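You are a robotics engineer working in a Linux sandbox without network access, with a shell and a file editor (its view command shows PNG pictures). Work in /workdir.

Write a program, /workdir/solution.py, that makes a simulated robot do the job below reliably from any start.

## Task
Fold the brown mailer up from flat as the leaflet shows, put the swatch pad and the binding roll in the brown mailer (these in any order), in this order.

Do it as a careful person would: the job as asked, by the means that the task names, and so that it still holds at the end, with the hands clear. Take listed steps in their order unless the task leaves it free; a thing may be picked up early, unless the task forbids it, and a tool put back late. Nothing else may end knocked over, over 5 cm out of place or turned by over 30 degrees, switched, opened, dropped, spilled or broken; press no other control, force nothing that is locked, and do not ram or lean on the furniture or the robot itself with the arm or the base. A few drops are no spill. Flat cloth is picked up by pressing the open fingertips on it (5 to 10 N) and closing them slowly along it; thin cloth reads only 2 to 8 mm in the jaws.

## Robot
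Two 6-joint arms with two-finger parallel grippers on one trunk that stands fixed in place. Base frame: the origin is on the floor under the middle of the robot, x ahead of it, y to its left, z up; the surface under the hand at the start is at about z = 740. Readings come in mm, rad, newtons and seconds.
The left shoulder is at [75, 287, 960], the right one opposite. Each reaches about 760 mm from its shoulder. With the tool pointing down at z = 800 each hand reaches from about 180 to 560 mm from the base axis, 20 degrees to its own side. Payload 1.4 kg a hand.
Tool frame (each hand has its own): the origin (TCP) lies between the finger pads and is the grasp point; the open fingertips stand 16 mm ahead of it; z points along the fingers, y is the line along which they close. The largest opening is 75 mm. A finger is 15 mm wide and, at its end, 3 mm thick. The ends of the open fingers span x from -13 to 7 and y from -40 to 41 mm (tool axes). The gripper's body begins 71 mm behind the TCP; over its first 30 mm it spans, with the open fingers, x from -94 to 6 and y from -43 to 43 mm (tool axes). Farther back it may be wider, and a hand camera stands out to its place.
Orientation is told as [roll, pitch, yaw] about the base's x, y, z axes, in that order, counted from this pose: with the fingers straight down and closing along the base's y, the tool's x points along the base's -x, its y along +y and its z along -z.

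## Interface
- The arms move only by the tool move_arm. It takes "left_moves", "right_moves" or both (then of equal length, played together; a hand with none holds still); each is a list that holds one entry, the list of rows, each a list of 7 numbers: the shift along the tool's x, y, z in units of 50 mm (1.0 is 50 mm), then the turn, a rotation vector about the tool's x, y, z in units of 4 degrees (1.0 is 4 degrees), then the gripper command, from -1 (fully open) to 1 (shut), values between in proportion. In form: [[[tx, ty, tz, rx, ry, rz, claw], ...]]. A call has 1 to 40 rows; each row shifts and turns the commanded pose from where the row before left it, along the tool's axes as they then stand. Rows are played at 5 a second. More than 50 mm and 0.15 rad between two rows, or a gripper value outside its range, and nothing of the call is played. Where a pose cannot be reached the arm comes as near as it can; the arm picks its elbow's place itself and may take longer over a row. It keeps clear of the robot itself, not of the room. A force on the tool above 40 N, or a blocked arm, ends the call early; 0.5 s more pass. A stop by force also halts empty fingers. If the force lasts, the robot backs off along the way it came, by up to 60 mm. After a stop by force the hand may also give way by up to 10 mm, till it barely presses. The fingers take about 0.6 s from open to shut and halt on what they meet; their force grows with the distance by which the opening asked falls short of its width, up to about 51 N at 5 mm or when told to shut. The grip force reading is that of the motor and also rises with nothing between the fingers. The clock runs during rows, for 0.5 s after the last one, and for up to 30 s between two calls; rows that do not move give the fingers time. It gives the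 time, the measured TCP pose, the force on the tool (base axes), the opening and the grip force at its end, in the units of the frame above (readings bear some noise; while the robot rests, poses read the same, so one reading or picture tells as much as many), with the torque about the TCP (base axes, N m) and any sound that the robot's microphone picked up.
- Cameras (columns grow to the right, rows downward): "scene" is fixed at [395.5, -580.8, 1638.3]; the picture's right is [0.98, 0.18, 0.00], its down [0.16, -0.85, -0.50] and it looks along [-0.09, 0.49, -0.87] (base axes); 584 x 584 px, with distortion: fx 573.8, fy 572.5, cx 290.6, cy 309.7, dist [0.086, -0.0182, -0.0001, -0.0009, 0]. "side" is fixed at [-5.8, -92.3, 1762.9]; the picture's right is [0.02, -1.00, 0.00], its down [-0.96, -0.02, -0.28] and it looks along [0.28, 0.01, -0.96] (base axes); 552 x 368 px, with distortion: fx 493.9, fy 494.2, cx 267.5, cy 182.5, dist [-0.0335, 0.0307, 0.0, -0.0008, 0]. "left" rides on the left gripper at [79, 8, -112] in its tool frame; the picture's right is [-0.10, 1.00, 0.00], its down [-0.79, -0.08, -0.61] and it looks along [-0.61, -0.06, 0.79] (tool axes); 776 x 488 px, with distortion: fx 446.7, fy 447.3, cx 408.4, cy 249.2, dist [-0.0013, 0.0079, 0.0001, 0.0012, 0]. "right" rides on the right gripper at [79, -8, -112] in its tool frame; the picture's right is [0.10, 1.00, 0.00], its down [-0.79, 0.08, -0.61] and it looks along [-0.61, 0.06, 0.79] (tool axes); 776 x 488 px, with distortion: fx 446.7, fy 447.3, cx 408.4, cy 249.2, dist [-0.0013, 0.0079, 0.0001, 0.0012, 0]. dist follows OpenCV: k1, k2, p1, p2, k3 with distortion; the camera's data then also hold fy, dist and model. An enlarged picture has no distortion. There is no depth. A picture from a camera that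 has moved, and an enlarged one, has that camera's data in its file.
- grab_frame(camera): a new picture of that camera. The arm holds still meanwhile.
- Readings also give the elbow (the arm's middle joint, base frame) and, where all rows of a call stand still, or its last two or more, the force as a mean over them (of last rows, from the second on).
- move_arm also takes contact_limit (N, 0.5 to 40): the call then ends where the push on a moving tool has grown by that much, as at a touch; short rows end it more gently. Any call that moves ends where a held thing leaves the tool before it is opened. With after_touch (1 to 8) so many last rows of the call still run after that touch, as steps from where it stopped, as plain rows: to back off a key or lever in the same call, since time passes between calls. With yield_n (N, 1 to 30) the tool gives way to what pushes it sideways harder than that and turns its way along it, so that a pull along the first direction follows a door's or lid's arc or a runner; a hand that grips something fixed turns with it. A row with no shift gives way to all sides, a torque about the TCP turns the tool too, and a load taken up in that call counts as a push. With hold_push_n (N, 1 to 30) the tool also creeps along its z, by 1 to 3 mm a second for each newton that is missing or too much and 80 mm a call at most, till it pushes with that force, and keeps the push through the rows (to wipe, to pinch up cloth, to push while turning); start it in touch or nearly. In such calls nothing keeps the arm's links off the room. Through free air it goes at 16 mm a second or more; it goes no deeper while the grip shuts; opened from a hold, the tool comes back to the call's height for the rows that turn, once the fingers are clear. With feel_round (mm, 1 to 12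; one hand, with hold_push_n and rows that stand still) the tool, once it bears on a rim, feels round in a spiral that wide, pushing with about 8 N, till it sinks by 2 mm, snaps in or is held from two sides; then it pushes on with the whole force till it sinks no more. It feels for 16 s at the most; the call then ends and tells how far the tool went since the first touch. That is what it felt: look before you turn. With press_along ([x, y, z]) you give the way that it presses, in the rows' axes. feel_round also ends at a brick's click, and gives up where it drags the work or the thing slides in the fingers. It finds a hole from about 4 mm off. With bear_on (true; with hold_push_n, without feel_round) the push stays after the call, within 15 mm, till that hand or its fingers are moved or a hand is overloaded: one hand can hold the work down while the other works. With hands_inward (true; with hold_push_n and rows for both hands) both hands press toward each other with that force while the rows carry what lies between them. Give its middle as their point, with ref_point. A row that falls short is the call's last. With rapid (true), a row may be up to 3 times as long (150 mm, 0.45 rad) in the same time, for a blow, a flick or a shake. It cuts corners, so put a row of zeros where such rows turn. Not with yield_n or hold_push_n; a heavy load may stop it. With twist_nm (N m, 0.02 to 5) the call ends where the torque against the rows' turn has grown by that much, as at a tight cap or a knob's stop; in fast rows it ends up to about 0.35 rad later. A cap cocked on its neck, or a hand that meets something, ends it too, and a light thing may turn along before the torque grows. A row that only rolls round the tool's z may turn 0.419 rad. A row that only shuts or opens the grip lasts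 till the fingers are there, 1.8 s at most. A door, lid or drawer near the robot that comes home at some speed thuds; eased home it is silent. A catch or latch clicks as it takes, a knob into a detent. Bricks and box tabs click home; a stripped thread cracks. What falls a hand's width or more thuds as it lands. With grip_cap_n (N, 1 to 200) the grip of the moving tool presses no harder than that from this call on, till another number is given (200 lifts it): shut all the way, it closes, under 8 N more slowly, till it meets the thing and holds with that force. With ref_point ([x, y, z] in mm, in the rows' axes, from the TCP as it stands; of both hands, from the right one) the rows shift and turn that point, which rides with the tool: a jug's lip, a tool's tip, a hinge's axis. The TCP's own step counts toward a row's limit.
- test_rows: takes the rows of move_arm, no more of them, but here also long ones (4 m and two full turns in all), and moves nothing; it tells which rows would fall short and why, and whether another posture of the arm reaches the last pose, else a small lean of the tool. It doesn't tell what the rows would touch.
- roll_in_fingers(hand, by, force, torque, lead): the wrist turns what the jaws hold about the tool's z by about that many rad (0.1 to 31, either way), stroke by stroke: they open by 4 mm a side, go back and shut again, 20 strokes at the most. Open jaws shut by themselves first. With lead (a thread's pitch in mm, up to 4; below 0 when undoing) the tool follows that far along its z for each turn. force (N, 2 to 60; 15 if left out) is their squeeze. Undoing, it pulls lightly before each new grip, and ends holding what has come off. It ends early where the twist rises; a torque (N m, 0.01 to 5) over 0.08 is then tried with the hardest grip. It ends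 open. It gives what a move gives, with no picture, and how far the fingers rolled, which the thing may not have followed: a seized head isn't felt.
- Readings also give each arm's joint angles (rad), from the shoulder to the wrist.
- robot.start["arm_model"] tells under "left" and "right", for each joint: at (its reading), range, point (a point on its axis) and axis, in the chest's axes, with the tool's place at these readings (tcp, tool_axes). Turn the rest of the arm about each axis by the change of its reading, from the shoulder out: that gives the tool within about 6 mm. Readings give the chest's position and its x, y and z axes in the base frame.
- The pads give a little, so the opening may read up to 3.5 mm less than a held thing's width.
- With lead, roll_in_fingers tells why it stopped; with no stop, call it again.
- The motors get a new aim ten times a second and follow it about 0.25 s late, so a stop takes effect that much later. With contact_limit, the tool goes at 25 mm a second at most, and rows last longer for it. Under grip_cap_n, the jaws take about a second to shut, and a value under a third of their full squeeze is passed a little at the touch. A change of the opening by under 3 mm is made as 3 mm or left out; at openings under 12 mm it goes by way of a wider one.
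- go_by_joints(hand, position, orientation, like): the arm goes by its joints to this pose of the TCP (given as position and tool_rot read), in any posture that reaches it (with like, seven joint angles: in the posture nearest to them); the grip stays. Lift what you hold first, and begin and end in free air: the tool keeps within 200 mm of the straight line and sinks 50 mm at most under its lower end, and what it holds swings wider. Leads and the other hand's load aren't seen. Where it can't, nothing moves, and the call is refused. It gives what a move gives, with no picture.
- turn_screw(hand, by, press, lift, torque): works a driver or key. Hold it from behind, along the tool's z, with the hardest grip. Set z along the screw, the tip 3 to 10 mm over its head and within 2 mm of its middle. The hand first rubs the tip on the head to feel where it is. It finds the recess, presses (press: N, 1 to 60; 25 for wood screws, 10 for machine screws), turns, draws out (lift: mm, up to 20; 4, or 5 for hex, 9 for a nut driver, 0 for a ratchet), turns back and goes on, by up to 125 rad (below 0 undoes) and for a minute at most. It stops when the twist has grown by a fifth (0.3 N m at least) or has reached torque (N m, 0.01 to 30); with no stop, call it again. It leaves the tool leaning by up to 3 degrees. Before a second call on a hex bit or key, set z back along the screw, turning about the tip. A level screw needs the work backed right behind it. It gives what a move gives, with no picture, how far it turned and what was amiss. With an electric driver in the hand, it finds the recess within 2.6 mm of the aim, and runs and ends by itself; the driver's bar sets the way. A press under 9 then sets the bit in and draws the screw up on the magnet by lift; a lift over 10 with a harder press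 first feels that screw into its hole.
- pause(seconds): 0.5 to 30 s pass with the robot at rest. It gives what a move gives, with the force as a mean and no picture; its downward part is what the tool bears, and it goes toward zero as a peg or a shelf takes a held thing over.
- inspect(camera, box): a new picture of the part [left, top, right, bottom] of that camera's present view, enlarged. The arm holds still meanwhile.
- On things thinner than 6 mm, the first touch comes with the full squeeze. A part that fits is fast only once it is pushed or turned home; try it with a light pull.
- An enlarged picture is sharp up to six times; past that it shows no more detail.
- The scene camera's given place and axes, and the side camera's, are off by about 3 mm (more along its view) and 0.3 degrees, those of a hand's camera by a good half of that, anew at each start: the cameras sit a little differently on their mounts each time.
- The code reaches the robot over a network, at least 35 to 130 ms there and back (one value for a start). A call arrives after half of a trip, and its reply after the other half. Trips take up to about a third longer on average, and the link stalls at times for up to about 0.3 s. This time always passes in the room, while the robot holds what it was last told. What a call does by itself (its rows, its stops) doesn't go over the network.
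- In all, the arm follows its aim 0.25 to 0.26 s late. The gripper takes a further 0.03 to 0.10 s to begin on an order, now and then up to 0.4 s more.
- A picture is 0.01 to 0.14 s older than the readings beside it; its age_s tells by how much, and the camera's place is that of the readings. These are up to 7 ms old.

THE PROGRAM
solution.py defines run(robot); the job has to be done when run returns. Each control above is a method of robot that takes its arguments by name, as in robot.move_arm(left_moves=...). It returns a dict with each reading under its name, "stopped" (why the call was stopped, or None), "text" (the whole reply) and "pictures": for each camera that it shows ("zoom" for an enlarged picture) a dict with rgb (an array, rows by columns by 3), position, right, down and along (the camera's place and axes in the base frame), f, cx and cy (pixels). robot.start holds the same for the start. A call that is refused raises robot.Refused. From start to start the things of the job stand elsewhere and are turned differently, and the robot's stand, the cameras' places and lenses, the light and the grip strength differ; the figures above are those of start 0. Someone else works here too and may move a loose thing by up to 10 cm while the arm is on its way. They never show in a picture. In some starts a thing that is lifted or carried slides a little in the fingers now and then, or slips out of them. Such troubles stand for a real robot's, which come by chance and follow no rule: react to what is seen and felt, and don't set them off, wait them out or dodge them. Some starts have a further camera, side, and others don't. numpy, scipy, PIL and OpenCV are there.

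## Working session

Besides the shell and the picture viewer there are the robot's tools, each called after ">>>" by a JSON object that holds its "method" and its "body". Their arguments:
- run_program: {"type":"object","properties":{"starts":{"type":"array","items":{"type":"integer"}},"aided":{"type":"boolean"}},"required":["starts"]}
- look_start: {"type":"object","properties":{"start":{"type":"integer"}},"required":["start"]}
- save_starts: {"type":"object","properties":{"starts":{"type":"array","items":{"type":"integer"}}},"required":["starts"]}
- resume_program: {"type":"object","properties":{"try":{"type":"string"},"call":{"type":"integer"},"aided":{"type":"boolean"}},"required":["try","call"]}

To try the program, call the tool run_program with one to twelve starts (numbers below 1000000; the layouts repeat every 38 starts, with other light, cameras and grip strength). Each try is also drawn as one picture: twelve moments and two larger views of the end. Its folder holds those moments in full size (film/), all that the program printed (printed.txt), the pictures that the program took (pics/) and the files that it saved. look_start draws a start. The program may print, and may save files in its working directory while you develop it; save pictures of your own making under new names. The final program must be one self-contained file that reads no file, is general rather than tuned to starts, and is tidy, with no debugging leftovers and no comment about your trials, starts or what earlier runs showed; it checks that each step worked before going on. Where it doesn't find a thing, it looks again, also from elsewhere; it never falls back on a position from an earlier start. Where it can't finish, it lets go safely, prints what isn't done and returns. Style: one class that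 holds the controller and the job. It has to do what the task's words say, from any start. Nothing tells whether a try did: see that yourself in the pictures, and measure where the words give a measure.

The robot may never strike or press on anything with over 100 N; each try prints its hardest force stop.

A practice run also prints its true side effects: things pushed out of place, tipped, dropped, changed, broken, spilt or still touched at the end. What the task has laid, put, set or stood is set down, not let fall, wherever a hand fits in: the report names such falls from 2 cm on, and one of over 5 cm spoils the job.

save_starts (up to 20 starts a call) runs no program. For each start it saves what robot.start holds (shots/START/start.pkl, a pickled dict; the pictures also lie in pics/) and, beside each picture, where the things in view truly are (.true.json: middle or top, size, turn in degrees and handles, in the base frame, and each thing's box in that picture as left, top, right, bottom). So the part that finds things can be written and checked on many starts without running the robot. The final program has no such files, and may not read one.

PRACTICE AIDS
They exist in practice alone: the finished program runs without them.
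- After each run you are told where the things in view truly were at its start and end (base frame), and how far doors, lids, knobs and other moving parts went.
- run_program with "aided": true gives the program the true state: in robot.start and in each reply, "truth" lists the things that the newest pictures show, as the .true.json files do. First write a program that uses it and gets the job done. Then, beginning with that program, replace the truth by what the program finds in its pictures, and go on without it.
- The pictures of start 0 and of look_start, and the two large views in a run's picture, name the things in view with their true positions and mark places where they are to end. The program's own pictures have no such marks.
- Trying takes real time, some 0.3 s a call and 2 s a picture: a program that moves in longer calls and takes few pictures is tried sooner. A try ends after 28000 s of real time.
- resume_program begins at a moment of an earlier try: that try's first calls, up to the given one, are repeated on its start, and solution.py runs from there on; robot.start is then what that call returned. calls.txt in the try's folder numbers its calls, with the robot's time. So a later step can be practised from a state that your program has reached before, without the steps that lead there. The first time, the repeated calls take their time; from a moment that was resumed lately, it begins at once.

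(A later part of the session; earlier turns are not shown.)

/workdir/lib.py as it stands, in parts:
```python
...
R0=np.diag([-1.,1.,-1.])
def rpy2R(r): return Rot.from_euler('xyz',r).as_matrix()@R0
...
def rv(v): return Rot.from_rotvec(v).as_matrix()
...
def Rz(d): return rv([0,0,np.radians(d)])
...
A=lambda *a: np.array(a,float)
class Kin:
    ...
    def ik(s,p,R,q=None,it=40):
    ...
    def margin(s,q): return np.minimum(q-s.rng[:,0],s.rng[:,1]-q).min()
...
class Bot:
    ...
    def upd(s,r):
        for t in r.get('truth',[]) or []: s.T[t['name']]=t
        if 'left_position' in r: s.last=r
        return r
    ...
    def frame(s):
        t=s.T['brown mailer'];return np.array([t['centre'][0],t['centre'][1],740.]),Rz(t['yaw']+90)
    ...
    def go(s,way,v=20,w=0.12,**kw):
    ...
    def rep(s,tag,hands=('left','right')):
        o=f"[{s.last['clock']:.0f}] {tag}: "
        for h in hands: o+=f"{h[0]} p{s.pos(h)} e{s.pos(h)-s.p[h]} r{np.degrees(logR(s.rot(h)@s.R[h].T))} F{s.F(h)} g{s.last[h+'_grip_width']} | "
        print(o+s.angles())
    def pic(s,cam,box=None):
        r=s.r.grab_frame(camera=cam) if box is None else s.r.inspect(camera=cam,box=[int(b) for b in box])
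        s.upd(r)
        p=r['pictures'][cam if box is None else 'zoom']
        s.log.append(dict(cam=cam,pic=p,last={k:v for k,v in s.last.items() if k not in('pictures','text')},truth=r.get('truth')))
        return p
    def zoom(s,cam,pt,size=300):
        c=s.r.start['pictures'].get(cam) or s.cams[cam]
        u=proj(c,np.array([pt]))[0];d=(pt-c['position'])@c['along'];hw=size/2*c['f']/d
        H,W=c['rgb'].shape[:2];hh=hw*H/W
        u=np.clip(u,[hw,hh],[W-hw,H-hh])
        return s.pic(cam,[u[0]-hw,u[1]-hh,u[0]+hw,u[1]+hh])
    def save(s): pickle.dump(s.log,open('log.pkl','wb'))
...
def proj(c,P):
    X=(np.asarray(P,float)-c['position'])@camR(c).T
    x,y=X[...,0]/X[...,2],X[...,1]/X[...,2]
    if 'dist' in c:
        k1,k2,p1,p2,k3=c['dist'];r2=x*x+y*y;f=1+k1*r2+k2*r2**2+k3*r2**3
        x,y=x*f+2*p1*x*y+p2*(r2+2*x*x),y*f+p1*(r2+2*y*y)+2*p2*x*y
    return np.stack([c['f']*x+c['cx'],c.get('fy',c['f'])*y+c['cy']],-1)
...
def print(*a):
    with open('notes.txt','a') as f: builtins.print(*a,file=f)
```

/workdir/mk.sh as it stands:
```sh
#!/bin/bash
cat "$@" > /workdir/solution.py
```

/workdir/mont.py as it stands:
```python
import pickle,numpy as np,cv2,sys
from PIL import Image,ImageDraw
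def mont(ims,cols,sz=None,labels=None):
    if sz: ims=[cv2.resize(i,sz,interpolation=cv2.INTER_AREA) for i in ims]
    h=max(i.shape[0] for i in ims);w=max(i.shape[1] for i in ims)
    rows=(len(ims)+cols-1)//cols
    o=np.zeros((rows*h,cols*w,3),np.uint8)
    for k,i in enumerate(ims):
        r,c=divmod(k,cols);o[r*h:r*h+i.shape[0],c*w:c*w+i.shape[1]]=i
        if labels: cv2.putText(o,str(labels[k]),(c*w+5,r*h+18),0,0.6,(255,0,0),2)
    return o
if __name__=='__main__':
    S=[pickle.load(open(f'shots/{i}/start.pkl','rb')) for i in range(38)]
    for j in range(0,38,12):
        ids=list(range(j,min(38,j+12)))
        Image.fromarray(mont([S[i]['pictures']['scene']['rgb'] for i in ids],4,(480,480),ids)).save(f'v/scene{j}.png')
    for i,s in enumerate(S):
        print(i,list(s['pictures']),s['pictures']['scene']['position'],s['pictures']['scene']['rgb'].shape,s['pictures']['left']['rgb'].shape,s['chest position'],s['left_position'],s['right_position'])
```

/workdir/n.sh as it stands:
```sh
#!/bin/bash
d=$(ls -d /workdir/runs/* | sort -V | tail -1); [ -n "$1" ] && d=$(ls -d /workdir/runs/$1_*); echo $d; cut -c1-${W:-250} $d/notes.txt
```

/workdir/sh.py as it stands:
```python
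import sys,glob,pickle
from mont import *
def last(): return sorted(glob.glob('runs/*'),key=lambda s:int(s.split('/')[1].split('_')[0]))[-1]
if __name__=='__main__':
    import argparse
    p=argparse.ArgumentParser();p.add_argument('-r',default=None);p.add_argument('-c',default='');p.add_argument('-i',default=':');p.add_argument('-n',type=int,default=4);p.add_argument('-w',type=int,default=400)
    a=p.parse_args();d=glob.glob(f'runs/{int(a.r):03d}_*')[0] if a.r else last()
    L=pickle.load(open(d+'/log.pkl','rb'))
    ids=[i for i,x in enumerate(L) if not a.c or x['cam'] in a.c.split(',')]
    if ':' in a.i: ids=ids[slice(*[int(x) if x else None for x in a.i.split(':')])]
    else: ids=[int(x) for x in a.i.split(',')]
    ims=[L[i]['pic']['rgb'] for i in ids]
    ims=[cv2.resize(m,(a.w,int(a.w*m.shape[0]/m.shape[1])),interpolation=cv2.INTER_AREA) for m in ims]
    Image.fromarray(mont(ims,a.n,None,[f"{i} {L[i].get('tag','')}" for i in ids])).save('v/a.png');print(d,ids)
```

```bash
cd /workdir; ./n.sh; python3 sh.py -n 4 -w 450
```

```text
/workdir/runs/006_start6
[2] show: l p[400.3 248.9 900.4] e[ 0.3 -1.1  0.4] r[-0.5 -0.1  0.1] F[-0.2 -1.2  1.4] g0.0 | M[307, 126, 741] y-84 t0 Lbe=0 Lw=0 B=-0 LO=0 LT=0 lid=-0 LI=0 tk=-0 Lfe=-0 F=0
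[6] show: l p[400.6 250.4 899.9] e[ 0.6  0.4 -0.1] r[-0.1 -0.2  0.2] F[ 1.6 -0.9 -1.1] g75.0 | M[307, 126, 741] y-84 t0 Lbe=0 Lw=0 B=-0 LO=0 LT=0 lid=-0 LI=0 tk=-0 Lfe=-0 F=0
[8] show: l p[400.6 249.8 900.3] e[ 0.6 -0.2  0.3] r[ 0.  -0.1  0. ] F[-1.   0.4  0. ] g0.0 | M[307, 126, 741] y-84 t0 Lbe=0 Lw=0 B=-0 LO=0 LT=0 lid=-0 LI=0 tk=-0 Lfe=-0 F=0
[18] z26: r p[309.9  96.4 767.6] e[-0.2  0.2  1.6] r[-0.   0.2 -0.1] F[-0.1  0.   0.5] g0.0 | M[307, 126, 741] y-84 t0 RO=0 B=-0 F=0 Rbe=0 RT=0 Rfe=-0 RI=0 LO=0 LI=0 lid=-0 Lbe=0 Lfe=-0
[19] z22: r p[309.4  95.8 762.9] e[-0.7 -0.4  0.9] r[-0.2  0.4 -0.1] F[-0.9 -2.9 -0.1] g0.0 | M[307, 126, 741] y-84 t0 RO=0 B=-0 F=0 Rbe=0 RT=0 Rfe=-0 RI=0 LO=0 LI=0 lid=-0 Lbe=0 Lfe=-0
[19] z20: r p[310.   96.  761.7] e[-0.1 -0.2  1.7] r[-0.1  0.3 -0.2] F[-0.3  0.5  1.7] g0.0 | M[307, 126, 741] y-84 t0 RO=0 B=0 F=0 Rbe=0 RT=-0 Rfe=0 RI=-0 LO=0 LI=-0 lid=-0 Lbe=0 Lfe=0
[20] z18: r p[309.6  96.3 761.4] e[-0.5  0.1  3.4] r[-0.1  0.3 -0.1] F[ 0.4 -0.5  3.8] g0.0 | M[307, 126, 741] y-84 t0 RO=0 B=0 F=0 Rbe=0 RT=-0 Rfe=0 RI=-0 LO=0 LI=-0 lid=-0 Lbe=0 Lfe=0
[21] z16: r p[309.7  96.7 760.8] e[-0.4  0.5  4.8] r[-0.1  0.3 -0.1] F[-0.1  0.7  6.5] g0.0 | M[307, 126, 741] y-84 t0 RO=0 B=0 F=0 Rbe=0 RT=-0 Rfe=0 RI=-0 LO=0 LI=-0 lid=-0 Lbe=0 Lfe=0
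[22] z14: r p[309.5  96.7 760.4] e[-0.6  0.5  6.4] r[-0.1  0.3 -0.1] F[-1.9 -1.   8.4] g0.0 | M[307, 126, 741] y-84 t0 RO=0 B=0 F=0 Rbe=0 RT=-0 Rfe=0 RI=-0 LO=0 LI=-0 lid=-0 Lbe=0 Lfe=0
[22] z12: r p[309.4  96.3 759.9] e[-0.7  0.1  7.9] r[-0.2  0.4 -0.1] F[-0.5 -1.4 10.8] g0.0 | M[307, 126, 741] y-84 t0 RO=0 B=0 F=0 Rbe=0 RT=-0 Rfe=0 RI=-0 LO=0 LI=-0 lid=-0 Lbe=0 Lfe=0
[23] z10: r p[308.5  96.8 759.5] e[-1.6  0.6  9.5] r[-0.1  0.6 -0.1] F[-0.2 -0.5 13.3] g0.0 | M[307, 126, 741] y-84 t0 RO=0 B=0 F=0 Rbe=0 RT=-0 Rfe=0 RI=-0 LO=0 LI=-0 lid=-0 Lbe=0 Lfe=0
[24] z8: r p[308.5  96.7 759.1] e[-1.6  0.5 11.1] r[ 0.   0.8 -0.1] F[ 0.6 -1.8 16.1] g0.0 | M[307, 126, 741] y-84 t0 RO=0 B=0 F=0 Rbe=0 RT=-0 Rfe=0 RI=-0 LO=0 LI=-0 lid=-0 Lbe=0 Lfe=0
[27] z8: l p[281.3 373.9 763.1] e[0.2 1.3 1.2] r[0.2 0.4 0. ] F[0.  1.6 1.5] g0.0 | M[307, 126, 741] y-84 t0 LI=-0 LT=-0 RO=0 B=0 F=0 LO=0 Rbe=0 RT=-0 Rfe=0 Lfe=0 RI=-0 Lbe=0
[28] z4: l p[281.6 373.1 762.4] e[0.5 0.5 4.5] r[-0.2  0.4  0.1] F[ 0.8  3.7 12.8] g0.0 | M[307, 126, 741] y-84 t0 LI=-0 LT=-0 RO=0 B=0 F=0 LO=0 Rbe=0 RT=-0 Rfe=0 Lfe=0 RI=-0 Lbe=0
[28] z0: l p[280.2 372.4 761.6] e[-0.9 -0.2  7.7] r[-0.5  1.   0.2] F[ 0.8  7.1 22.6] g0.0 | M[307, 126, 741] y-84 t0 LI=-0 LT=-0 RO=0 B=0 F=0 LO=0 Rbe=0 RT=-0 Rfe=0 Lfe=0 RI=-0 Lbe=0
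[29] z-3: l p[279.2 371.7 760.7] e[-1.9 -0.9  9.8] r[-0.7  1.2  0.4] F[ 3.   9.4 28.8] g0.0 | M[307, 126, 741] y-84 t0 LI=-0 LT=-0 RO=0 B=0 F=0 LO=0 Rbe=0 RT=-0 Rfe=0 Lfe=0 RI=-0 Lbe=0
[30] v228 z-3: l p[277.7 368.9 758.9] e[-4.6  8.2  8. ] r[ 1.7  2.3 -0.1] F[ 2.9 16.3 34.2] g0.0 | M[307, 126, 741] y-84 t0 LI=-0 LT=-0 RO=0 B=0 F=0 LO=0 Rbe=0 RT=-0 Rfe=0 Lfe=0 RI=-0 Lbe=0
STOPPED stopped in row 1 (left hand): the force on the tool passed its limit at 43 N (the readings are from after the stop); the commanded pose is now the measured one
[31] v224 z-3: l p[279.2 366.9 764.1] e[0. 0. 0.] r[0. 0. 0.] F[ 3.3  3.6 16.1] g9.8 | M[306, 126, 741] y-84 t0 LI=-0 LT=-0 RO=0 B=0 F=0 LO=0 Rbe=0 RT=-0 Rfe=0 Lfe=0 Lbe=0 RI=-0
STOPPED stopped in row 4 (left hand): the force on the tool passed its limit at 56 N (the readings are from after the stop); the commanded pose is now the measured one
[32] v220 z-3: l p[279.3 366.8 762.5] e[0. 0. 0.] r[0. 0. 0.] F[ 3.2  5.2 16. ] g0.0 | M[306, 126, 741] y-84 t0 LI=-0 LT=-0 RO=0 B=0 F=0 LO=0 Rbe=0 RT=-0 Rfe=0 Lfe=0 Lbe=0 RI=-0
STOPPED stopped in row 5 (left hand): the force on the tool passed its limit at 53 N (the readings are from after the stop); the commanded pose is now the measured one
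[34] v216 z-3: l p[279.1 366.4 762. ] e[0. 0. 0.] r[0. 0. 0.] F[ 2.6  3.7 15.4] g0.0 | M[306, 126, 741] y-84 t0 LI=-0 LT=-0 RO=0 B=0 F=0 LO=0 Rbe=0 RT=-0 Rfe=0 Lfe=0 Lbe=0 RI=-0
[36] v214 z4: l p[276.  362.3 758.3] e[-7.8 15.5  0.4] r[ 4.3  2.1 -1.8] F[ 1.7 14.3 29.4] g0.5 | M[306, 126, 741] y-84 t0 LI=-0 LT=-0 RO=0 B=0 F=0 LO=0 Rbe=0 RT=-0 Rfe=0 Lfe=0 Lbe=0 RI=-0
[37] v210 z10: l p[276.7 362.1 760.2] e[-7.5 19.3 -3.7] r[ 5.6  1.6 -2.4] F[-0.7 13.9 21.6] g0.8 | M[306, 126, 741] y-84 t0 LI=-0 LT=-0 RO=0 B=0 F=0 LO=0 Rbe=0 RT=-0 Rfe=0 Lfe=0 Lbe=0 RI=-0
[38] v200 z18: l p[282.9 331.4 768.1] e[-2.4 -1.5 -3.8] r[-0.5  0.4 -0.2] F[ 0.5  0.9 -2. ] g0.0 | M[308, 116, 742] y-83 t0 LI=-0 LT=-0 LO=0 B=-0 F=0 RO=-0 Lbe=0 Rbe=0 Lfe=0 RT=-0 Rfe=0 RI=-0
[39] v180 z30: l p[284.8 310.4 781.2] e[-2.5 -2.6 -2.7] r[-0.7  0.2 -0.2] F[ 1.3  1.7 -2.2] g0.0 | M[308, 116, 742] y-83 t0 LI=-0 LT=-0 LO=0 B=-0 F=0 RO=-0 Lfe=0 Lbe=0 Rbe=0 RT=-0 Rfe=0 RI=-0
[41] v150 z45: l p[288.  281.3 796.1] e[-2.5 -1.8 -2.8] r[-0.7  0.2 -0.1] F[-0.4  0.6 -0.3] g0.0 | M[308, 116, 742] y-83 t0 LT=-0 LI=-0 LO=0 B=-0 F=0 RO=-0 Lfe=0 Lbe=0 Rbe=0 RT=-0 Rfe=0 RI=-0
[43] v200 z60: l p[283.9 330.2 811.6] e[-1.4 -2.7 -2.3] r[-0.9  0.2  0.1] F[-1.6 -0.9 -0.3] g0.0 | M[308, 116, 742] y-83 t0 LI=-0 LT=-0 B=-0 F=0 RO=-0 LO=0 Rbe=0 RT=-0 Rfe=0 Lbe=0 Lfe=0 RI=-0
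[45] v130 z45: l p[290.1 261.4 797.1] e[-2.5 -1.8 -1.8] r[-0.7  0.2 -0.2] F[ 0.4 -0.1 -0.9] g0.0 | M[308, 116, 742] y-83 t0 LT=-0 LO=0 LI=-0 B=-0 F=0 RO=-0 Lfe=0 Lbe=0 Rbe=0 RT=-0 Rfe=0 RI=-0
[47] v200 z60: l p[282.9 329.4 811. ] e[-2.4 -3.5 -2.9] r[-0.9  0.2  0.2] F[-0.9 -1.4  0.7] g0.0 | M[308, 116, 742] y-83 t0 LI=-0 LT=-0 B=-0 F=0 RO=-0 LO=0 Rbe=0 RT=-0 Rfe=0 Lfe=0 Lbe=0 RI=-0
[49] v110 z45: l p[291.  241.1 797.4] e[-3.7 -2.3 -1.5] r[-0.7  0.3 -0.2] F[ 0.4  0.1 -0.4] g0.0 | M[308, 116, 742] y-83 t0 LO=0 LT=-0 LI=-0 B=-0 Lfe=0 F=0 RO=-0 Lbe=0 Rbe=0 RT=-0 Rfe=0 RI=-0
[52] v200 z60: l p[283.5 330.2 810.7] e[-1.8 -2.7 -3.2] r[-0.9  0.2  0.2] F[-1.7 -0.2 -0.4] g0.0 | M[308, 116, 742] y-83 t0 LI=-0 LT=-0 B=-0 F=0 RO=-0 LO=0 Rbe=0 RT=-0 Rfe=0 Lbe=0 Lfe=0 RI=-0
[55] v90 z45: l p[294.  221.6 797.9] e[-2.8 -1.9 -1. ] r[-0.7  0.2 -0.2] F[ 0.8 -0.9  1. ] g0.0 | M[308, 116, 742] y-83 t0 LO=0 LT=-0 B=-0 F=0 LI=-0 RO=-0 Lfe=0 Lbe=0 Rbe=0 RT=-0 Rfe=0 RI=-0
[58] v200 z60: l p[283.5 329.7 811.3] e[-1.8 -3.2 -2.6] r[-0.9  0.2  0.2] F[-1.2 -0.6 -0.2] g0.0 | M[308, 116, 742] y-83 t0 LI=-0 LT=-0 B=-0 F=0 RO=-0 LO=0 Rbe=0 RT=-0 Rfe=0 Lbe=0 Lfe=0 RI=-0
[61] v70 z40: l p[296.  201.5 793.5] e[-2.8 -2.1 -0.4] r[-0.7  0.2 -0.2] F[-1.6  0.3  0.3] g0.0 | M[308, 116, 742] y-83 t0 LO=0 LT=-0 B=-0 F=0 RO=-0 Lfe=0 Lbe=0 LI=-0 Rbe=0 RT=-0 Rfe=0 RI=-0
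[65] v200 z60: l p[282.8 329.2 811.3] e[-2.5 -3.7 -2.6] r[-0.9  0.2  0.2] F[-1.3  0.  -0.2] g0.0 | M[308, 116, 742] y-83 t0 LI=-0 LT=-0 B=-0 F=0 RO=-0 LO=0 Rbe=0 RT=-0 Rfe=0 Lfe=0 Lbe=0 RI=-0
[70] wait: l p[283.  329.2 811.3] e[-2.3 -3.7 -2.6] r[-0.9  0.1  0.2] F[-0.4 -0.2  0.3] g0.0 | M[308, 116, 742] y-83 t0 LI=-0 LT=-0 B=-0 F=0 RO=-0 LO=0 Rbe=0 RT=-0 Rfe=0 Lfe=0 Lbe=0 RI=-0
runs/006_start6 [0, 1, 2, 3, 4, 5, 6, 7, 8, 9, 10]
```

View /workdir/v/a.png

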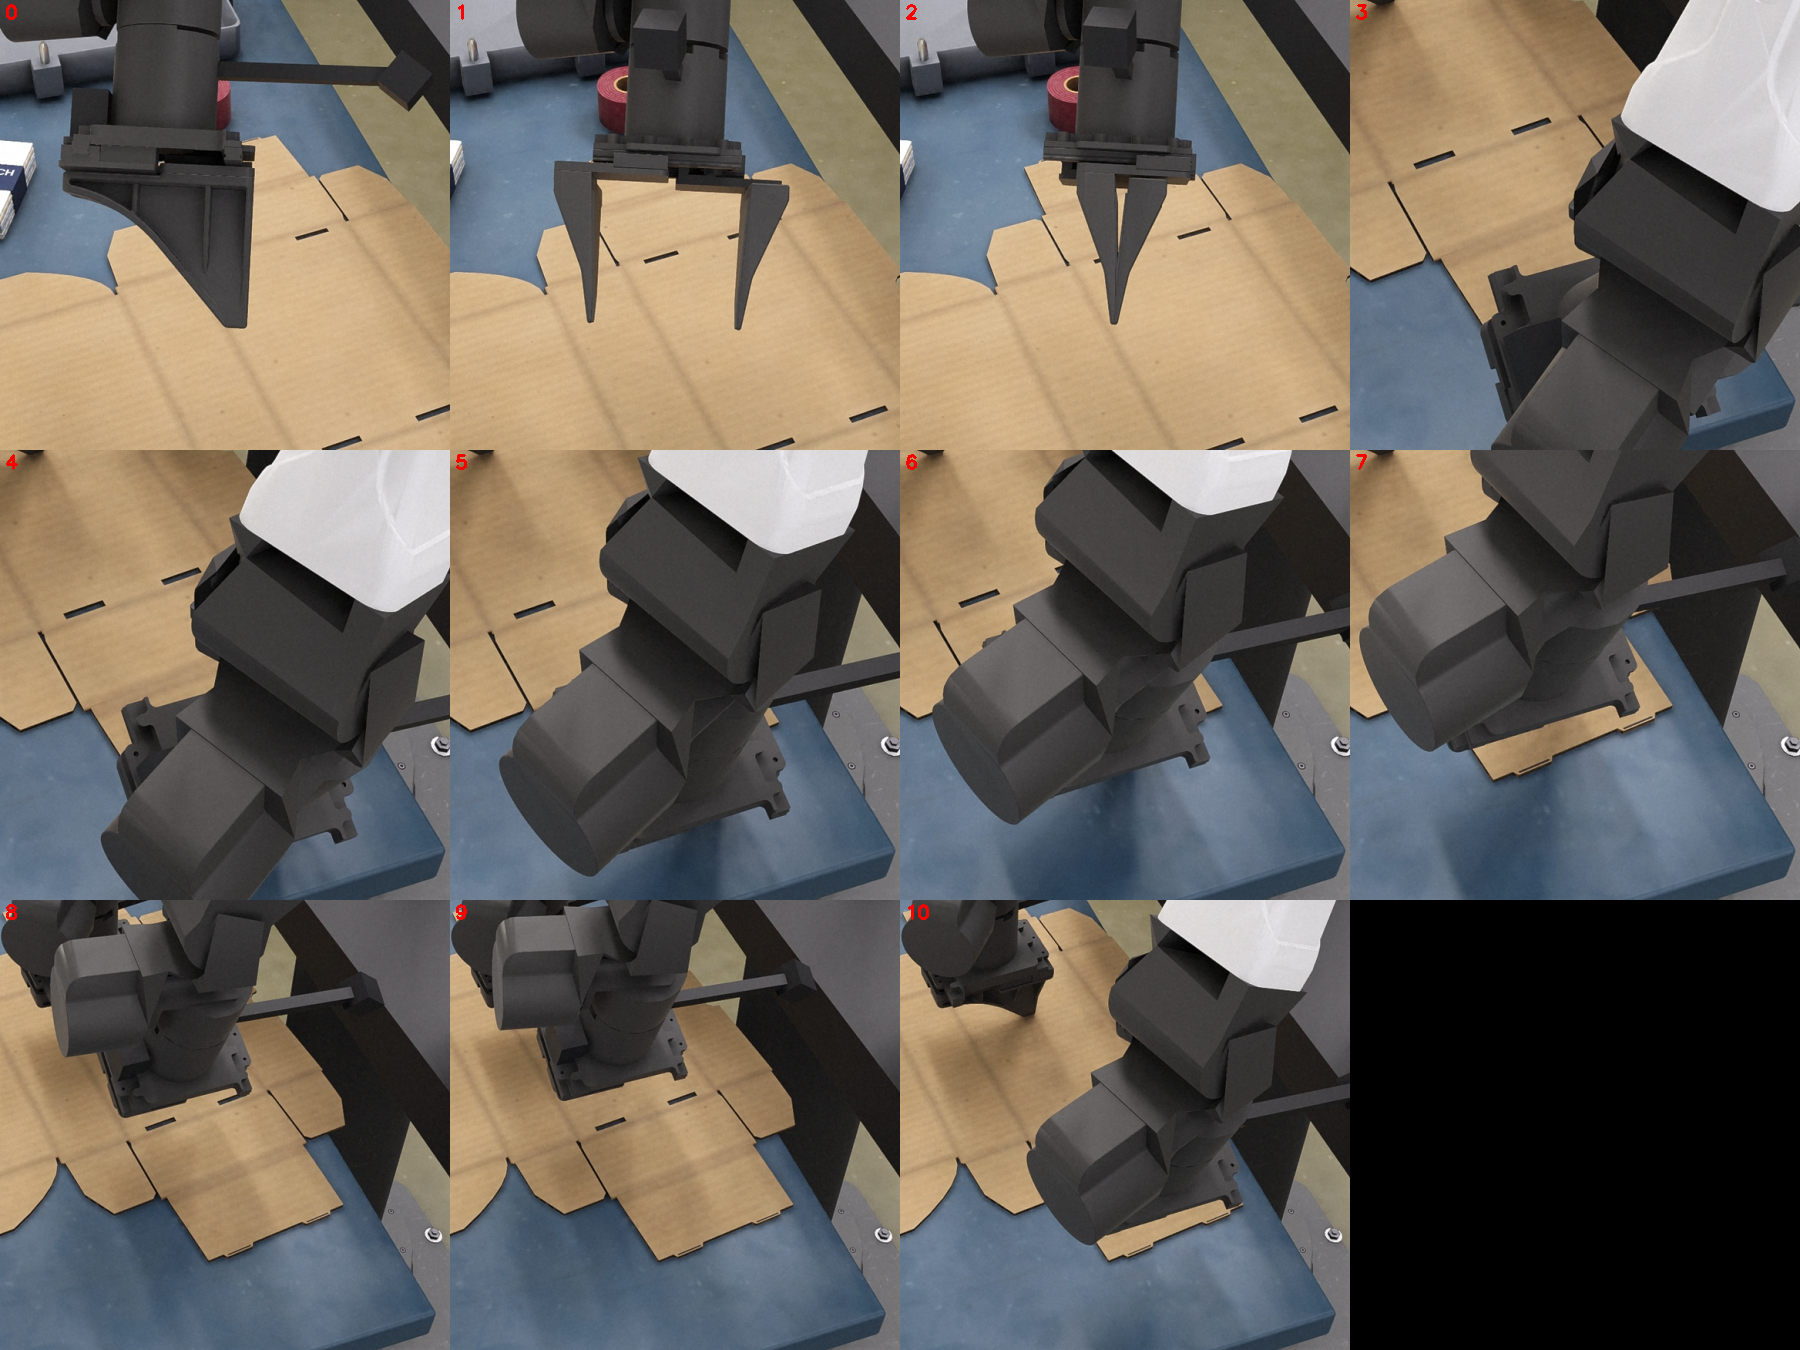

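```bash
cd /workdir; cat > t1.py <<'E'
import json,glob,numpy as np,collections
from lib import *
import builtins;print=builtins.print
D=collections.defaultdict(list);poses={}
for i in range(38):
    T={}
    for f in glob.glob(f'shots/{i}/pics/*.true.json'):
        for t in json.load(open(f))['things']: T[t['name']]=t
    g=lambda n,k='centre':np.array(T['brown mailer '+n][k][:2])
    c=np.array(T['brown mailer']['centre'][:2]);yaw=T['brown mailer']['yaw']+90
    try:
        d=(g('left front ear')+g('left back ear')+g('left outer wall')-g('right front ear')-g('right back ear')-g('right outer wall'));yaw=np.degrees(np.arctan2(-d[0],d[1]))
    except: continue
    M=Rz(yaw)[:2,:2]
    for n,t in T.items():
        if n.startswith('brown mailer '):
            for k in ['centre','pivot','handles']:
                if k in t: D[n[13:],k].append(M.T@(np.array(t[k]).ravel()[:2]-c))
for k,v in sorted(D.items()): print(k,len(v),np.mean(v,0),np.std(v,0))
E
python3 t1.py
cat > t2.py <<'E'
from lib import *
from PIL import Image
import builtins;print=builtins.print
L=pickle.load(open('runs/006_start6/log.pkl','rb'))
ims=[]
for i,(a,b) in enumerate([(0,2),(1,2),(1,2)]):
    x=L[i];c=x['pic'];l=x['last'];p=np.array(l['left_position']);R=rpy2R(l['left_tool_rot'])
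    s=3;U,V=np.meshgrid(np.arange(-110,100,1/s) if a==0 else np.arange(-70,70,1/s),np.arange(-170,30,1/s))
    P=p+U[...,None]*R[:,a]+V[...,None]*R[:,b]
    uv=proj(c,P).astype('float32');im=cv2.remap(c['rgb'],uv[...,0],uv[...,1],1)
    im=(255*(im/255)**0.6).astype('uint8')
    for u in range(-100,100,20):
        xx=int((u-U[0,0])*s);cv2.line(im,(xx,0),(xx,900),(255,0,0),1);cv2.putText(im,str(u),(xx,595),0,.4,(255,255,255))
    for v in range(-160,30,20):
        yy=int((v+170)*s);cv2.line(im,(0,yy),(900,yy),(255,0,0),1);cv2.putText(im,str(v),(0,yy),0,.4,(255,255,255))
    ims.append(im)
Image.fromarray(np.hstack(ims)).save('v/a.png')
E
python3 t2.py
```

```text
('back wall', 'centre') 12 [92.9 -0.2] [0.4 0.5]
('back wall', 'pivot') 12 [63.7 -0.1] [0.4 0.3]
('front wall', 'centre') 11 [-92.9  -0.1] [0.5 0.5]
('front wall', 'pivot') 11 [-64.2  -0. ] [0.3 0.4]
('left back ear', 'centre') 12 [ 91.6 128.2] [0.3 0.5]
('left back ear', 'handles') 12 [ 87.6 151.8] [0.4 0.4]
('left back ear', 'pivot') 12 [93.7 99.7] [0.5 0.4]
('left front ear', 'centre') 12 [-92.  128.4] [0.3 0.5]
('left front ear', 'handles') 12 [-87.9 151.7] [0.4 0.5]
('left front ear', 'pivot') 12 [-94.   99.8] [0.3 0.4]
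('left inner wall', 'centre') 9 [ -0.1 196.3] [0.5 0.3]
('left inner wall', 'handles') 9 [ -0.  217.2] [0.3 0.4]
('left inner wall', 'pivot') 9 [  0.  167.8] [0.4 0.3]
('left lid wing', 'centre') 2 [186.1 113.2] [0.5 0. ]
('left lid wing', 'handles') 2 [199.8 132.5] [0.3 0.4]
('left lid wing', 'pivot') 2 [182.9  91.6] [0.1 0.2]
('left outer wall', 'centre') 12 [ -0.1 132.3] [0.5 0.4]
('left outer wall', 'pivot') 12 [ -0.  103.1] [0.4 0.4]
('left wall top', 'centre') 11 [  0.  164.7] [0.4 0.3]
('left wall top', 'pivot') 11 [  0.2 161.3] [0.4 0.3]
('lid', 'centre') 3 [184.3  -0.4] [0.1 0.2]
('lid', 'pivot') 3 [121.9  -0.4] [0.2 0.6]
('right back ear', 'centre') 12 [  91.6 -128.7] [0.3 0.5]
('right back ear', 'handles') 12 [  87.5 -152.1] [0.4 0.4]
('right back ear', 'pivot') 12 [  93.7 -100. ] [0.3 0.5]
('right front ear', 'centre') 12 [ -92.  -128.6] [0.4 0.4]
('right front ear', 'handles') 12 [ -87.9 -152. ] [0.2 0.5]
('right front ear', 'pivot') 12 [ -93.8 -100. ] [0.3 0.5]
('right inner wall', 'centre') 6 [  -0.3 -196.6] [0.4 0.4]
('right inner wall', 'handles') 6 [  -0.3 -217.4] [0.4 0.2]
('right inner wall', 'pivot') 6 [  -0.2 -168.2] [0.3 0.3]
('right outer wall', 'centre') 12 [  -0.2 -132.7] [0.4 0.4]
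('right outer wall', 'pivot') 12 [  -0.2 -103.4] [0.3 0.4]
('right wall top', 'centre') 9 [  -0.3 -164.9] [0.3 0.5]
('right wall top', 'pivot') 9 [  -0.1 -161.3] [0.4 0.4]
```

View /workdir/v/a.png

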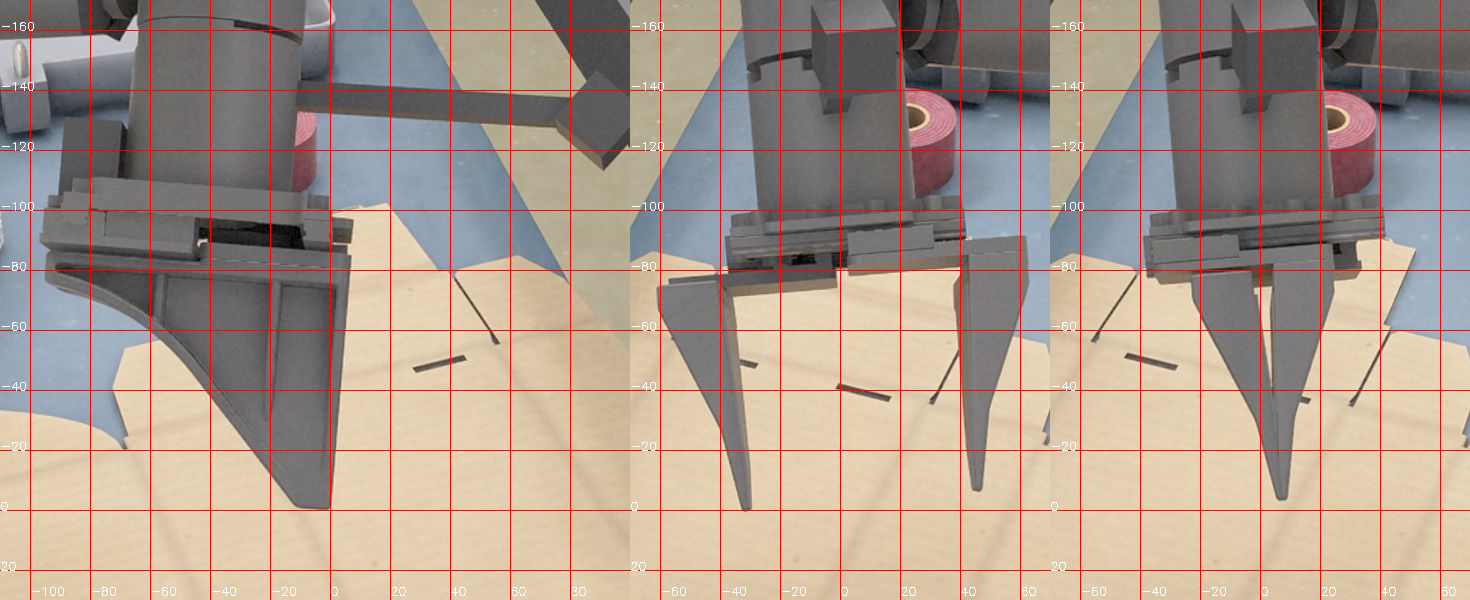

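```bash
cd /workdir; cat > t3.py <<'E'
from lib import *
from PIL import Image
import json
import builtins;print=builtins.print
def load(f):
    c=json.load(open(f+'.json'));c={k:(np.array(v) if isinstance(v,list) else v) for k,v in c.items()};c['rgb']=np.array(Image.open(f+'.png').convert('RGB'));return c
c=load('shots/0/pics/000_left')
for uv in [(290,196),(521,178)]:
    d=np.array([(uv[0]-c['cx'])/c['f'],(uv[1]-c['cy'])/c['fy'],1])@np.array([[-0.0995,0.995,0],[-0.79,-0.079,-0.608],[-0.605,-0.06,0.794]])
    for y in (37.5,38.5,39.5):
        y=y*np.sign(uv[0]-400);t=(y-8)/d[1];print(A(79,8,-112)+t*d)
c=pickle.load(open('runs/005_start6/log.pkl','rb'))[0]['pic']
o=A(306.7,126,743);M=Rz(6.2)
s=3;U,V=np.meshgrid(np.arange(-140,320,1/s),np.arange(-240,240,1/s))
P=o+U[...,None]*M[:,0]-V[...,None]*M[:,1]
uv=proj(c,P).astype('float32');im=cv2.remap(c['rgb'],uv[...,0],uv[...,1],cv2.INTER_CUBIC)
for u in range(-120,320,20):
    xx=int((u+140)*s);im[::4,xx]=(255,0,0);cv2.putText(im,str(u),(xx,12),0,.4,(255,255,255))
for v in range(-220,240,20):
    yy=int((v+240)*s);im[yy,::4]=(255,0,0);cv2.putText(im,str(-v),(0,yy),0,.4,(255,255,255))
Image.fromarray(im).save('v/a.png')
E
python3 t3.py
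```

```text
[  8.8 -37.5  13.4]
[  7.3 -38.5  16.2]
[  5.8 -39.5  18.9]
[ 5.8 37.5 17.2]
[ 3.4 38.5 21.6]
[ 0.9 39.5 26. ]
```

View /workdir/v/a.png

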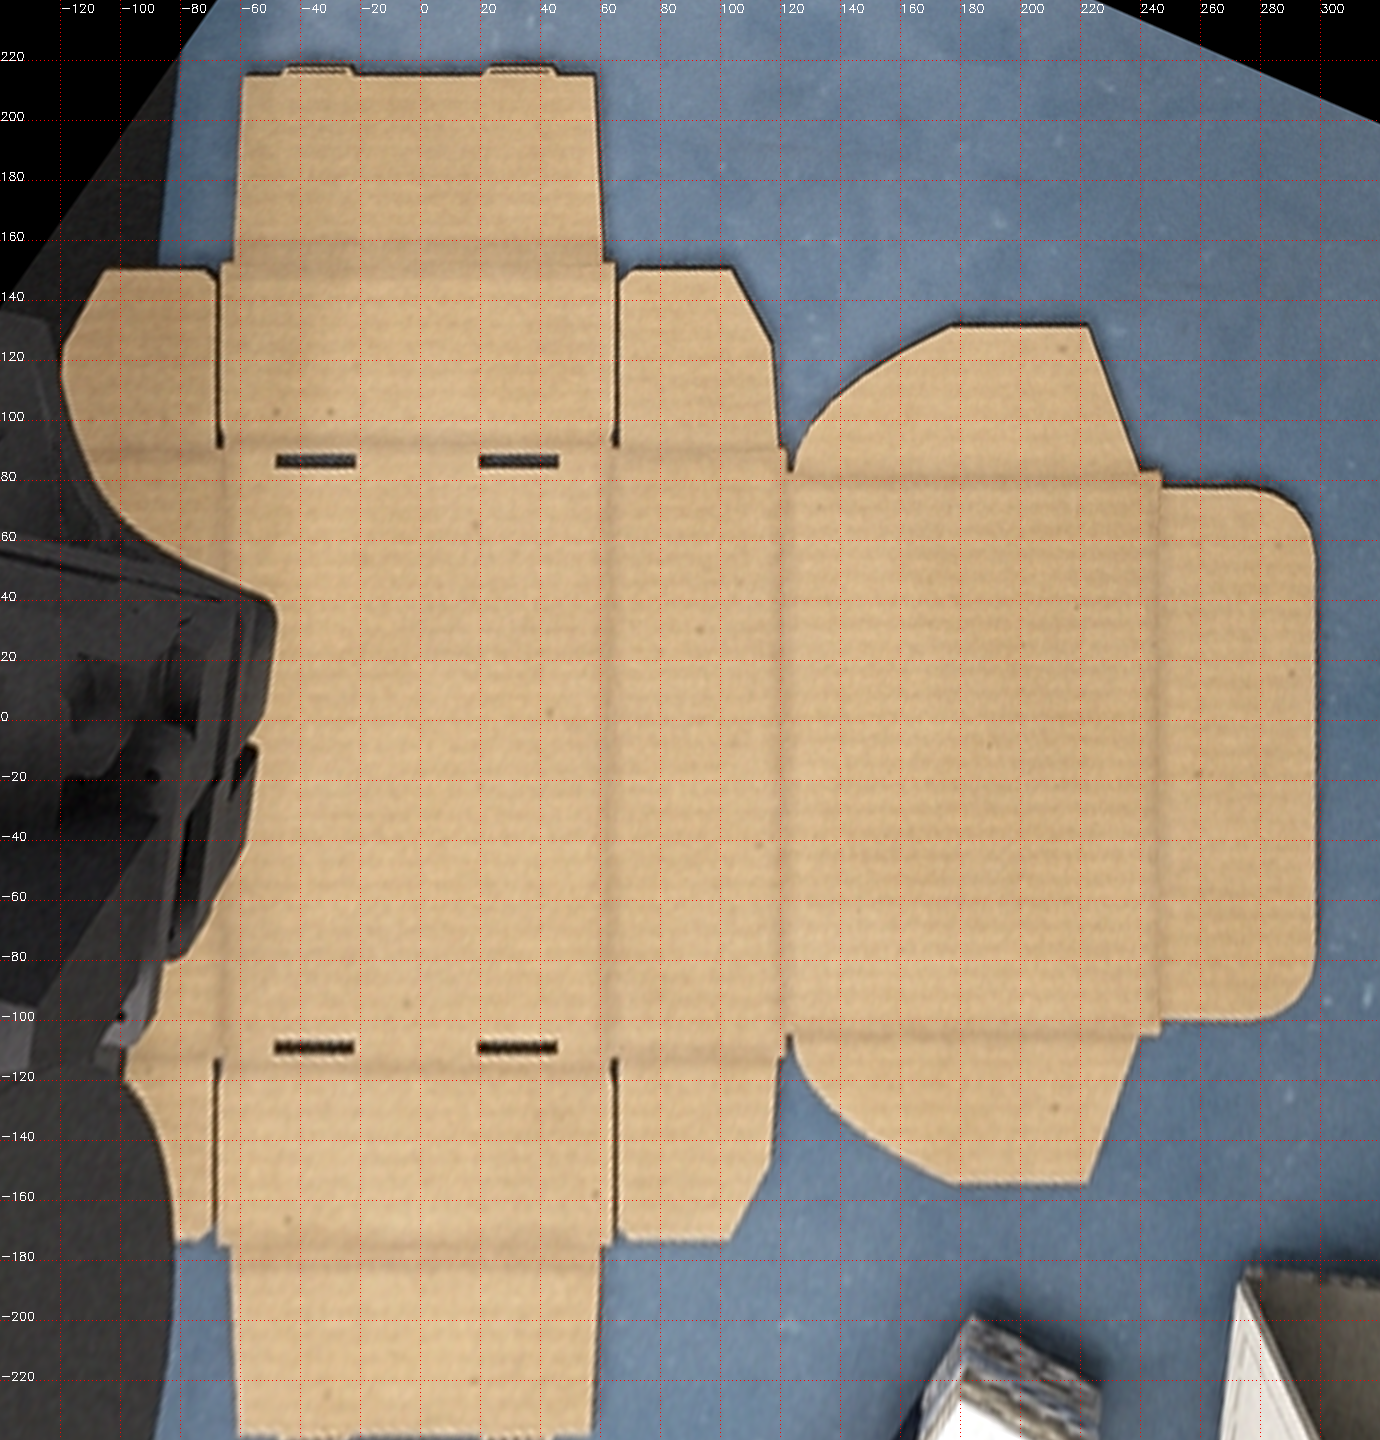

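```bash
cd /workdir; cat > e.py <<'E'
def run(robot):
    b=Bot(robot);o,M=b.frame();rng=np.random.default_rng(1)
    park={'left':A(250,480,1000),'right':A(250,-430,1000)}
    b.go({h:(park[h],R0,75) for h in park},v=40)
    b.pic('scene');b.pic('side')
    for pt in [(0,150),(0,-150),(200,80),(200,-80),(-50,0)]: b.zoom('scene',o+M@A(*pt,0),260)
    for h in ['left','right']:
        K=Kin(robot.start['arm_model'][h]);n=0;P=[]
        while len(P)<14:
            R=rv(np.r_[rng.uniform(-.7,.7,2),0])@Rz(rng.uniform(-90,90))@R0
            d=R@A(-0.42,0,0.9)
            if d[2]>-0.6: continue
            cam=o+M@A(rng.uniform(-20,80),rng.uniform(-60,60),0)-d*rng.uniform(230,330)
            p=cam-R@A(79,0,-112)
            if p[2]<810 or cam[0]<170 or p[0]<200 or p[0]>480: continue
            q,e=K.ik(p,R)
            if e>1 or K.margin(q)<0.15: continue
            P.append((p,R,q))
        P.sort(key=lambda x:x[2][5])
        for p,R,q in P:
            b.go([{h:(p,R,75)},{h:(None,None,None),'n':1}],v=40,w=0.14);b.rep('v',[h]);b.pic(h)
        b.go({h:(park[h],R0,75)},v=40)
    b.log[0]['model']=robot.start['arm_model']
    b.save()
E
./mk.sh lib.py e.py
```

```text
(no output)
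```

>>> {"method": "run_program", "body": {"starts": [6,30], "aided": true}}

```text
start 6: the program ran to its end; ended at 67 s after 66 calls; force stops 0; side effects: none; picture: runs/007_start6/film.png
truly, at the start (base frame, mm): brown mailer middle [307.0, 126.0, 741.0], turned -84.0 degrees; swatch pad middle [514.0, -92.0, 752.0], turned 66.0 degrees; brown mailer inside top [311.0, 126.0, 743.0], turned -84.0 degrees; binding roll middle [327.0, -151.0, 756.0], turned 13.0 degrees; brown mailer front wall middle [214.0, 116.0, 741.0], turned to 0.0 degrees (shut 90.0, open 0.0); brown mailer back wall middle [399.0, 136.0, 741.0], turned to -0.0 degrees (shut 90.0, open 0.0); tray middle [389.0, -335.0, 767.0], turned -90.0 degrees; brown mailer left outer wall middle [292.0, 257.0, 741.0], turned to 0.0 degrees (shut 90.0, open 0.0); green tag middle [555.0, -520.0, 780.0], turned -90.0 degrees; brown mailer right outer wall middle [321.0, -6.0, 741.0], turned to 0.0 degrees (shut 90.0, open 0.0); cloth middle [380.0, -679.0, 741.0], its own corners [[245.0, -492.0, 741.0], [246.0, -852.0, 742.0], [506.0, -861.0, 741.0], [505.0, -501.0, 741.0]], 100% lying open; brown mailer left front ear middle [201.0, 243.0, 741.0], turned to -0.0 degrees (shut 90.0, open 0.0); brown mailer left back ear middle [384.0, 263.0, 741.0], turned to 0.0 degrees (shut 90.0, open 0.0); brown mailer left wall top middle [289.0, 290.0, 741.0], turned to 0.0 degrees (shut 90.0, open 0.0); brown mailer right front ear middle [229.0, -12.0, 741.0], turned to -0.0 degrees (shut 90.0, open 0.0); brown mailer right back ear middle [412.0, 8.0, 741.0], turned to 0.0 degrees (shut 90.0, open 0.0)
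truly, at the end (base frame, mm): brown mailer middle [307.0, 126.0, 741.0], turned -84.0 degrees; swatch pad middle [514.0, -92.0, 752.0], turned 66.0 degrees; brown mailer inside top [311.0, 126.0, 743.0], turned -84.0 degrees; binding roll middle [327.0, -151.0, 756.0], turned 13.0 degrees; tray middle [389.0, -335.0, 767.0], turned -90.0 degrees; brown mailer left inner wall middle [285.0, 321.0, 741.0], turned to 0.0 degrees (shut 90.0, open 0.0); brown mailer left wall top middle [289.0, 290.0, 741.0], turned to 0.0 degrees (shut 90.0, open 0.0); brown mailer left outer wall middle [292.0, 257.0, 741.0], turned to 0.0 degrees (shut 90.0, open 0.0); brown mailer left front ear middle [201.0, 243.0, 741.0], turned to -0.0 degrees (shut 90.0, open 0.0); brown mailer left back ear middle [384.0, 263.0, 741.0], turned to 0.0 degrees (shut 90.0, open 0.0); cloth middle [380.0, -679.0, 741.0], its own corners [[245.0, -492.0, 741.0], [246.0, -852.0, 742.0], [506.0, -861.0, 741.0], [505.0, -501.0, 741.0]], 100% lying open; green tag middle [555.0, -520.0, 780.0], turned -90.0 degrees; brown mailer left lid wing middle [479.0, 259.0, 741.0], turned to 0.0 degrees (shut 90.0, open 0.0); red tag middle [615.0, -520.0, 780.0], turned -90.0 degrees; brown mailer right inner wall middle [328.0, -70.0, 741.0], turned to 0.0 degrees (shut 90.0, open 0.0)
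truly, parts that move: brown mailer front wall turns from 90 (shut) to 0 (open) degrees: 0 at the start, 0 to 0 on the way, 0 at the end; brown mailer back wall turns from 90 (shut) to 0 (open) degrees: -0 at the start, -0 to -0 on the way, -0 at the end; brown mailer left outer wall turns from 90 (shut) to 0 (open) degrees: 0 at the start, 0 to 0 on the way, 0 at the end; brown mailer right outer wall turns from 90 (shut) to 0 (open) degrees: 0 at the start, 0 to 0 on the way, 0 at the end; brown mailer left front ear turns from 90 (shut) to 0 (open) degrees: -0 at the start, -0 to -0 on the way, -0 at the end; brown mailer left back ear turns from 90 (shut) to 0 (open) degrees: 0 at the start, 0 to 0 on the way, 0 at the end; brown mailer left wall top turns from 90 (shut) to 0 (open) degrees: 0 at the start, 0 to 0 on the way, 0 at the end; brown mailer right front ear turns from 90 (shut) to 0 (open) degrees: -0 at the start, -0 to -0 on the way, -0 at the end

start 30: the program ran to its end; ended at 69 s after 66 calls; force stops 0; side effects: none; picture: runs/007_start30/film.png
truly, at the start (base frame, mm): brown mailer middle [376.0, 54.0, 741.0], turned -74.0 degrees; swatch pad middle [343.0, -251.0, 752.0], turned 157.0 degrees; brown mailer inside top [379.0, 55.0, 743.0], turned -74.0 degrees; binding roll middle [516.0, -200.0, 756.0], turned 172.0 degrees; brown mailer front wall middle [287.0, 28.0, 741.0], turned to 0.0 degrees (shut 90.0, open 0.0); brown mailer right front ear middle [323.0, -95.0, 741.0], turned to -0.0 degrees (shut 90.0, open 0.0); brown mailer right inner wall middle [430.0, -135.0, 741.0], turned to 0.0 degrees (shut 90.0, open 0.0); brown mailer right wall top middle [422.0, -104.0, 741.0], turned to 0.0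 degrees (shut 90.0, open 0.0); brown mailer left front ear middle [252.0, 152.0, 741.0], turned to -0.0 degrees (shut 90.0, open 0.0); brown mailer right outer wall middle [413.0, -73.0, 741.0], turned to 0.0 degrees (shut 90.0, open 0.0); brown mailer left outer wall middle [339.0, 181.0, 741.0], turned to 0.0 degrees (shut 90.0, open 0.0); brown mailer left wall top middle [330.0, 212.0, 741.0], turned to 0.0 degrees (shut 90.0, open 0.0); brown mailer left inner wall middle [321.0, 243.0, 741.0], turned to 0.0 degrees (shut 90.0, open 0.0); brown mailer back wall middle [465.0, 80.0, 741.0], turned to -0.0 degrees (shut 90.0, open 0.0); tray middle [389.0, -435.0, 767.0], turned -90.0 degrees; brown mailer right back ear middle [500.0, -44.0, 741.0], turned to 0.0 degrees (shut 90.0, open 0.0)
truly, at the end (base frame, mm): brown mailer middle [376.0, 54.0, 741.0], turned -74.0 degrees; swatch pad middle [343.0, -251.0, 752.0], turned 157.0 degrees; brown mailer inside top [379.0, 55.0, 743.0], turned -74.0 degrees; binding roll middle [516.0, -200.0, 756.0], turned 172.0 degrees; tray middle [389.0, -435.0, 767.0], turned -90.0 degrees; brown mailer left inner wall middle [321.0, 243.0, 741.0], turned to 0.0 degrees (shut 90.0, open 0.0); brown mailer left wall top middle [330.0, 212.0, 741.0], turned to 0.0 degrees (shut 90.0, open 0.0); brown mailer left outer wall middle [339.0, 181.0, 741.0], turned to 0.0 degrees (shut 90.0, open 0.0); brown mailer left front ear middle [252.0, 152.0, 741.0], turned to -0.0 degrees (shut 90.0, open 0.0); brown mailer left back ear middle [428.0, 203.0, 741.0], turned to 0.0 degrees (shut 90.0, open 0.0); green tag middle [555.0, -620.0, 780.0], turned -90.0 degrees; brown mailer right front ear middle [323.0, -95.0, 741.0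], turned to -0.0 degrees (shut 90.0, open 0.0); brown mailer right inner wall middle [430.0, -135.0, 741.0], turned to 0.0 degrees (shut 90.0, open 0.0); brown mailer right wall top middle [422.0, -104.0, 741.0], turned to 0.0 degrees (shut 90.0, open 0.0)
truly, parts that move: brown mailer front wall turns from 90 (shut) to 0 (open) degrees: 0 at the start, 0 to 0 on the way, 0 at the end; brown mailer right front ear turns from 90 (shut) to 0 (open) degrees: -0 at the start, -0 to -0 on the way, -0 at the end; brown mailer right inner wall turns from 90 (shut) to 0 (open) degrees: 0 at the start, 0 to 0 on the way, 0 at the end; brown mailer right wall top turns from 90 (shut) to 0 (open) degrees: 0 at the start, 0 to 0 on the way, 0 at the end; brown mailer left front ear turns from 90 (shut) to 0 (open) degrees: -0 at the start, -0 to -0 on the way, -0 at the end; brown mailer right outer wall turns from 90 (shut) to 0 (open) degrees: 0 at the start, 0 to 0 on the way, 0 at the end; brown mailer left outer wall turns from 90 (shut) to 0 (open) degrees: 0 at the start, 0 to 0 on the way, 0 at the end; brown mailer left wall top turns from 90 (shut) to 0 (open) degrees: 0 at the start, 0 to 0 on the way, 0 at the end
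```

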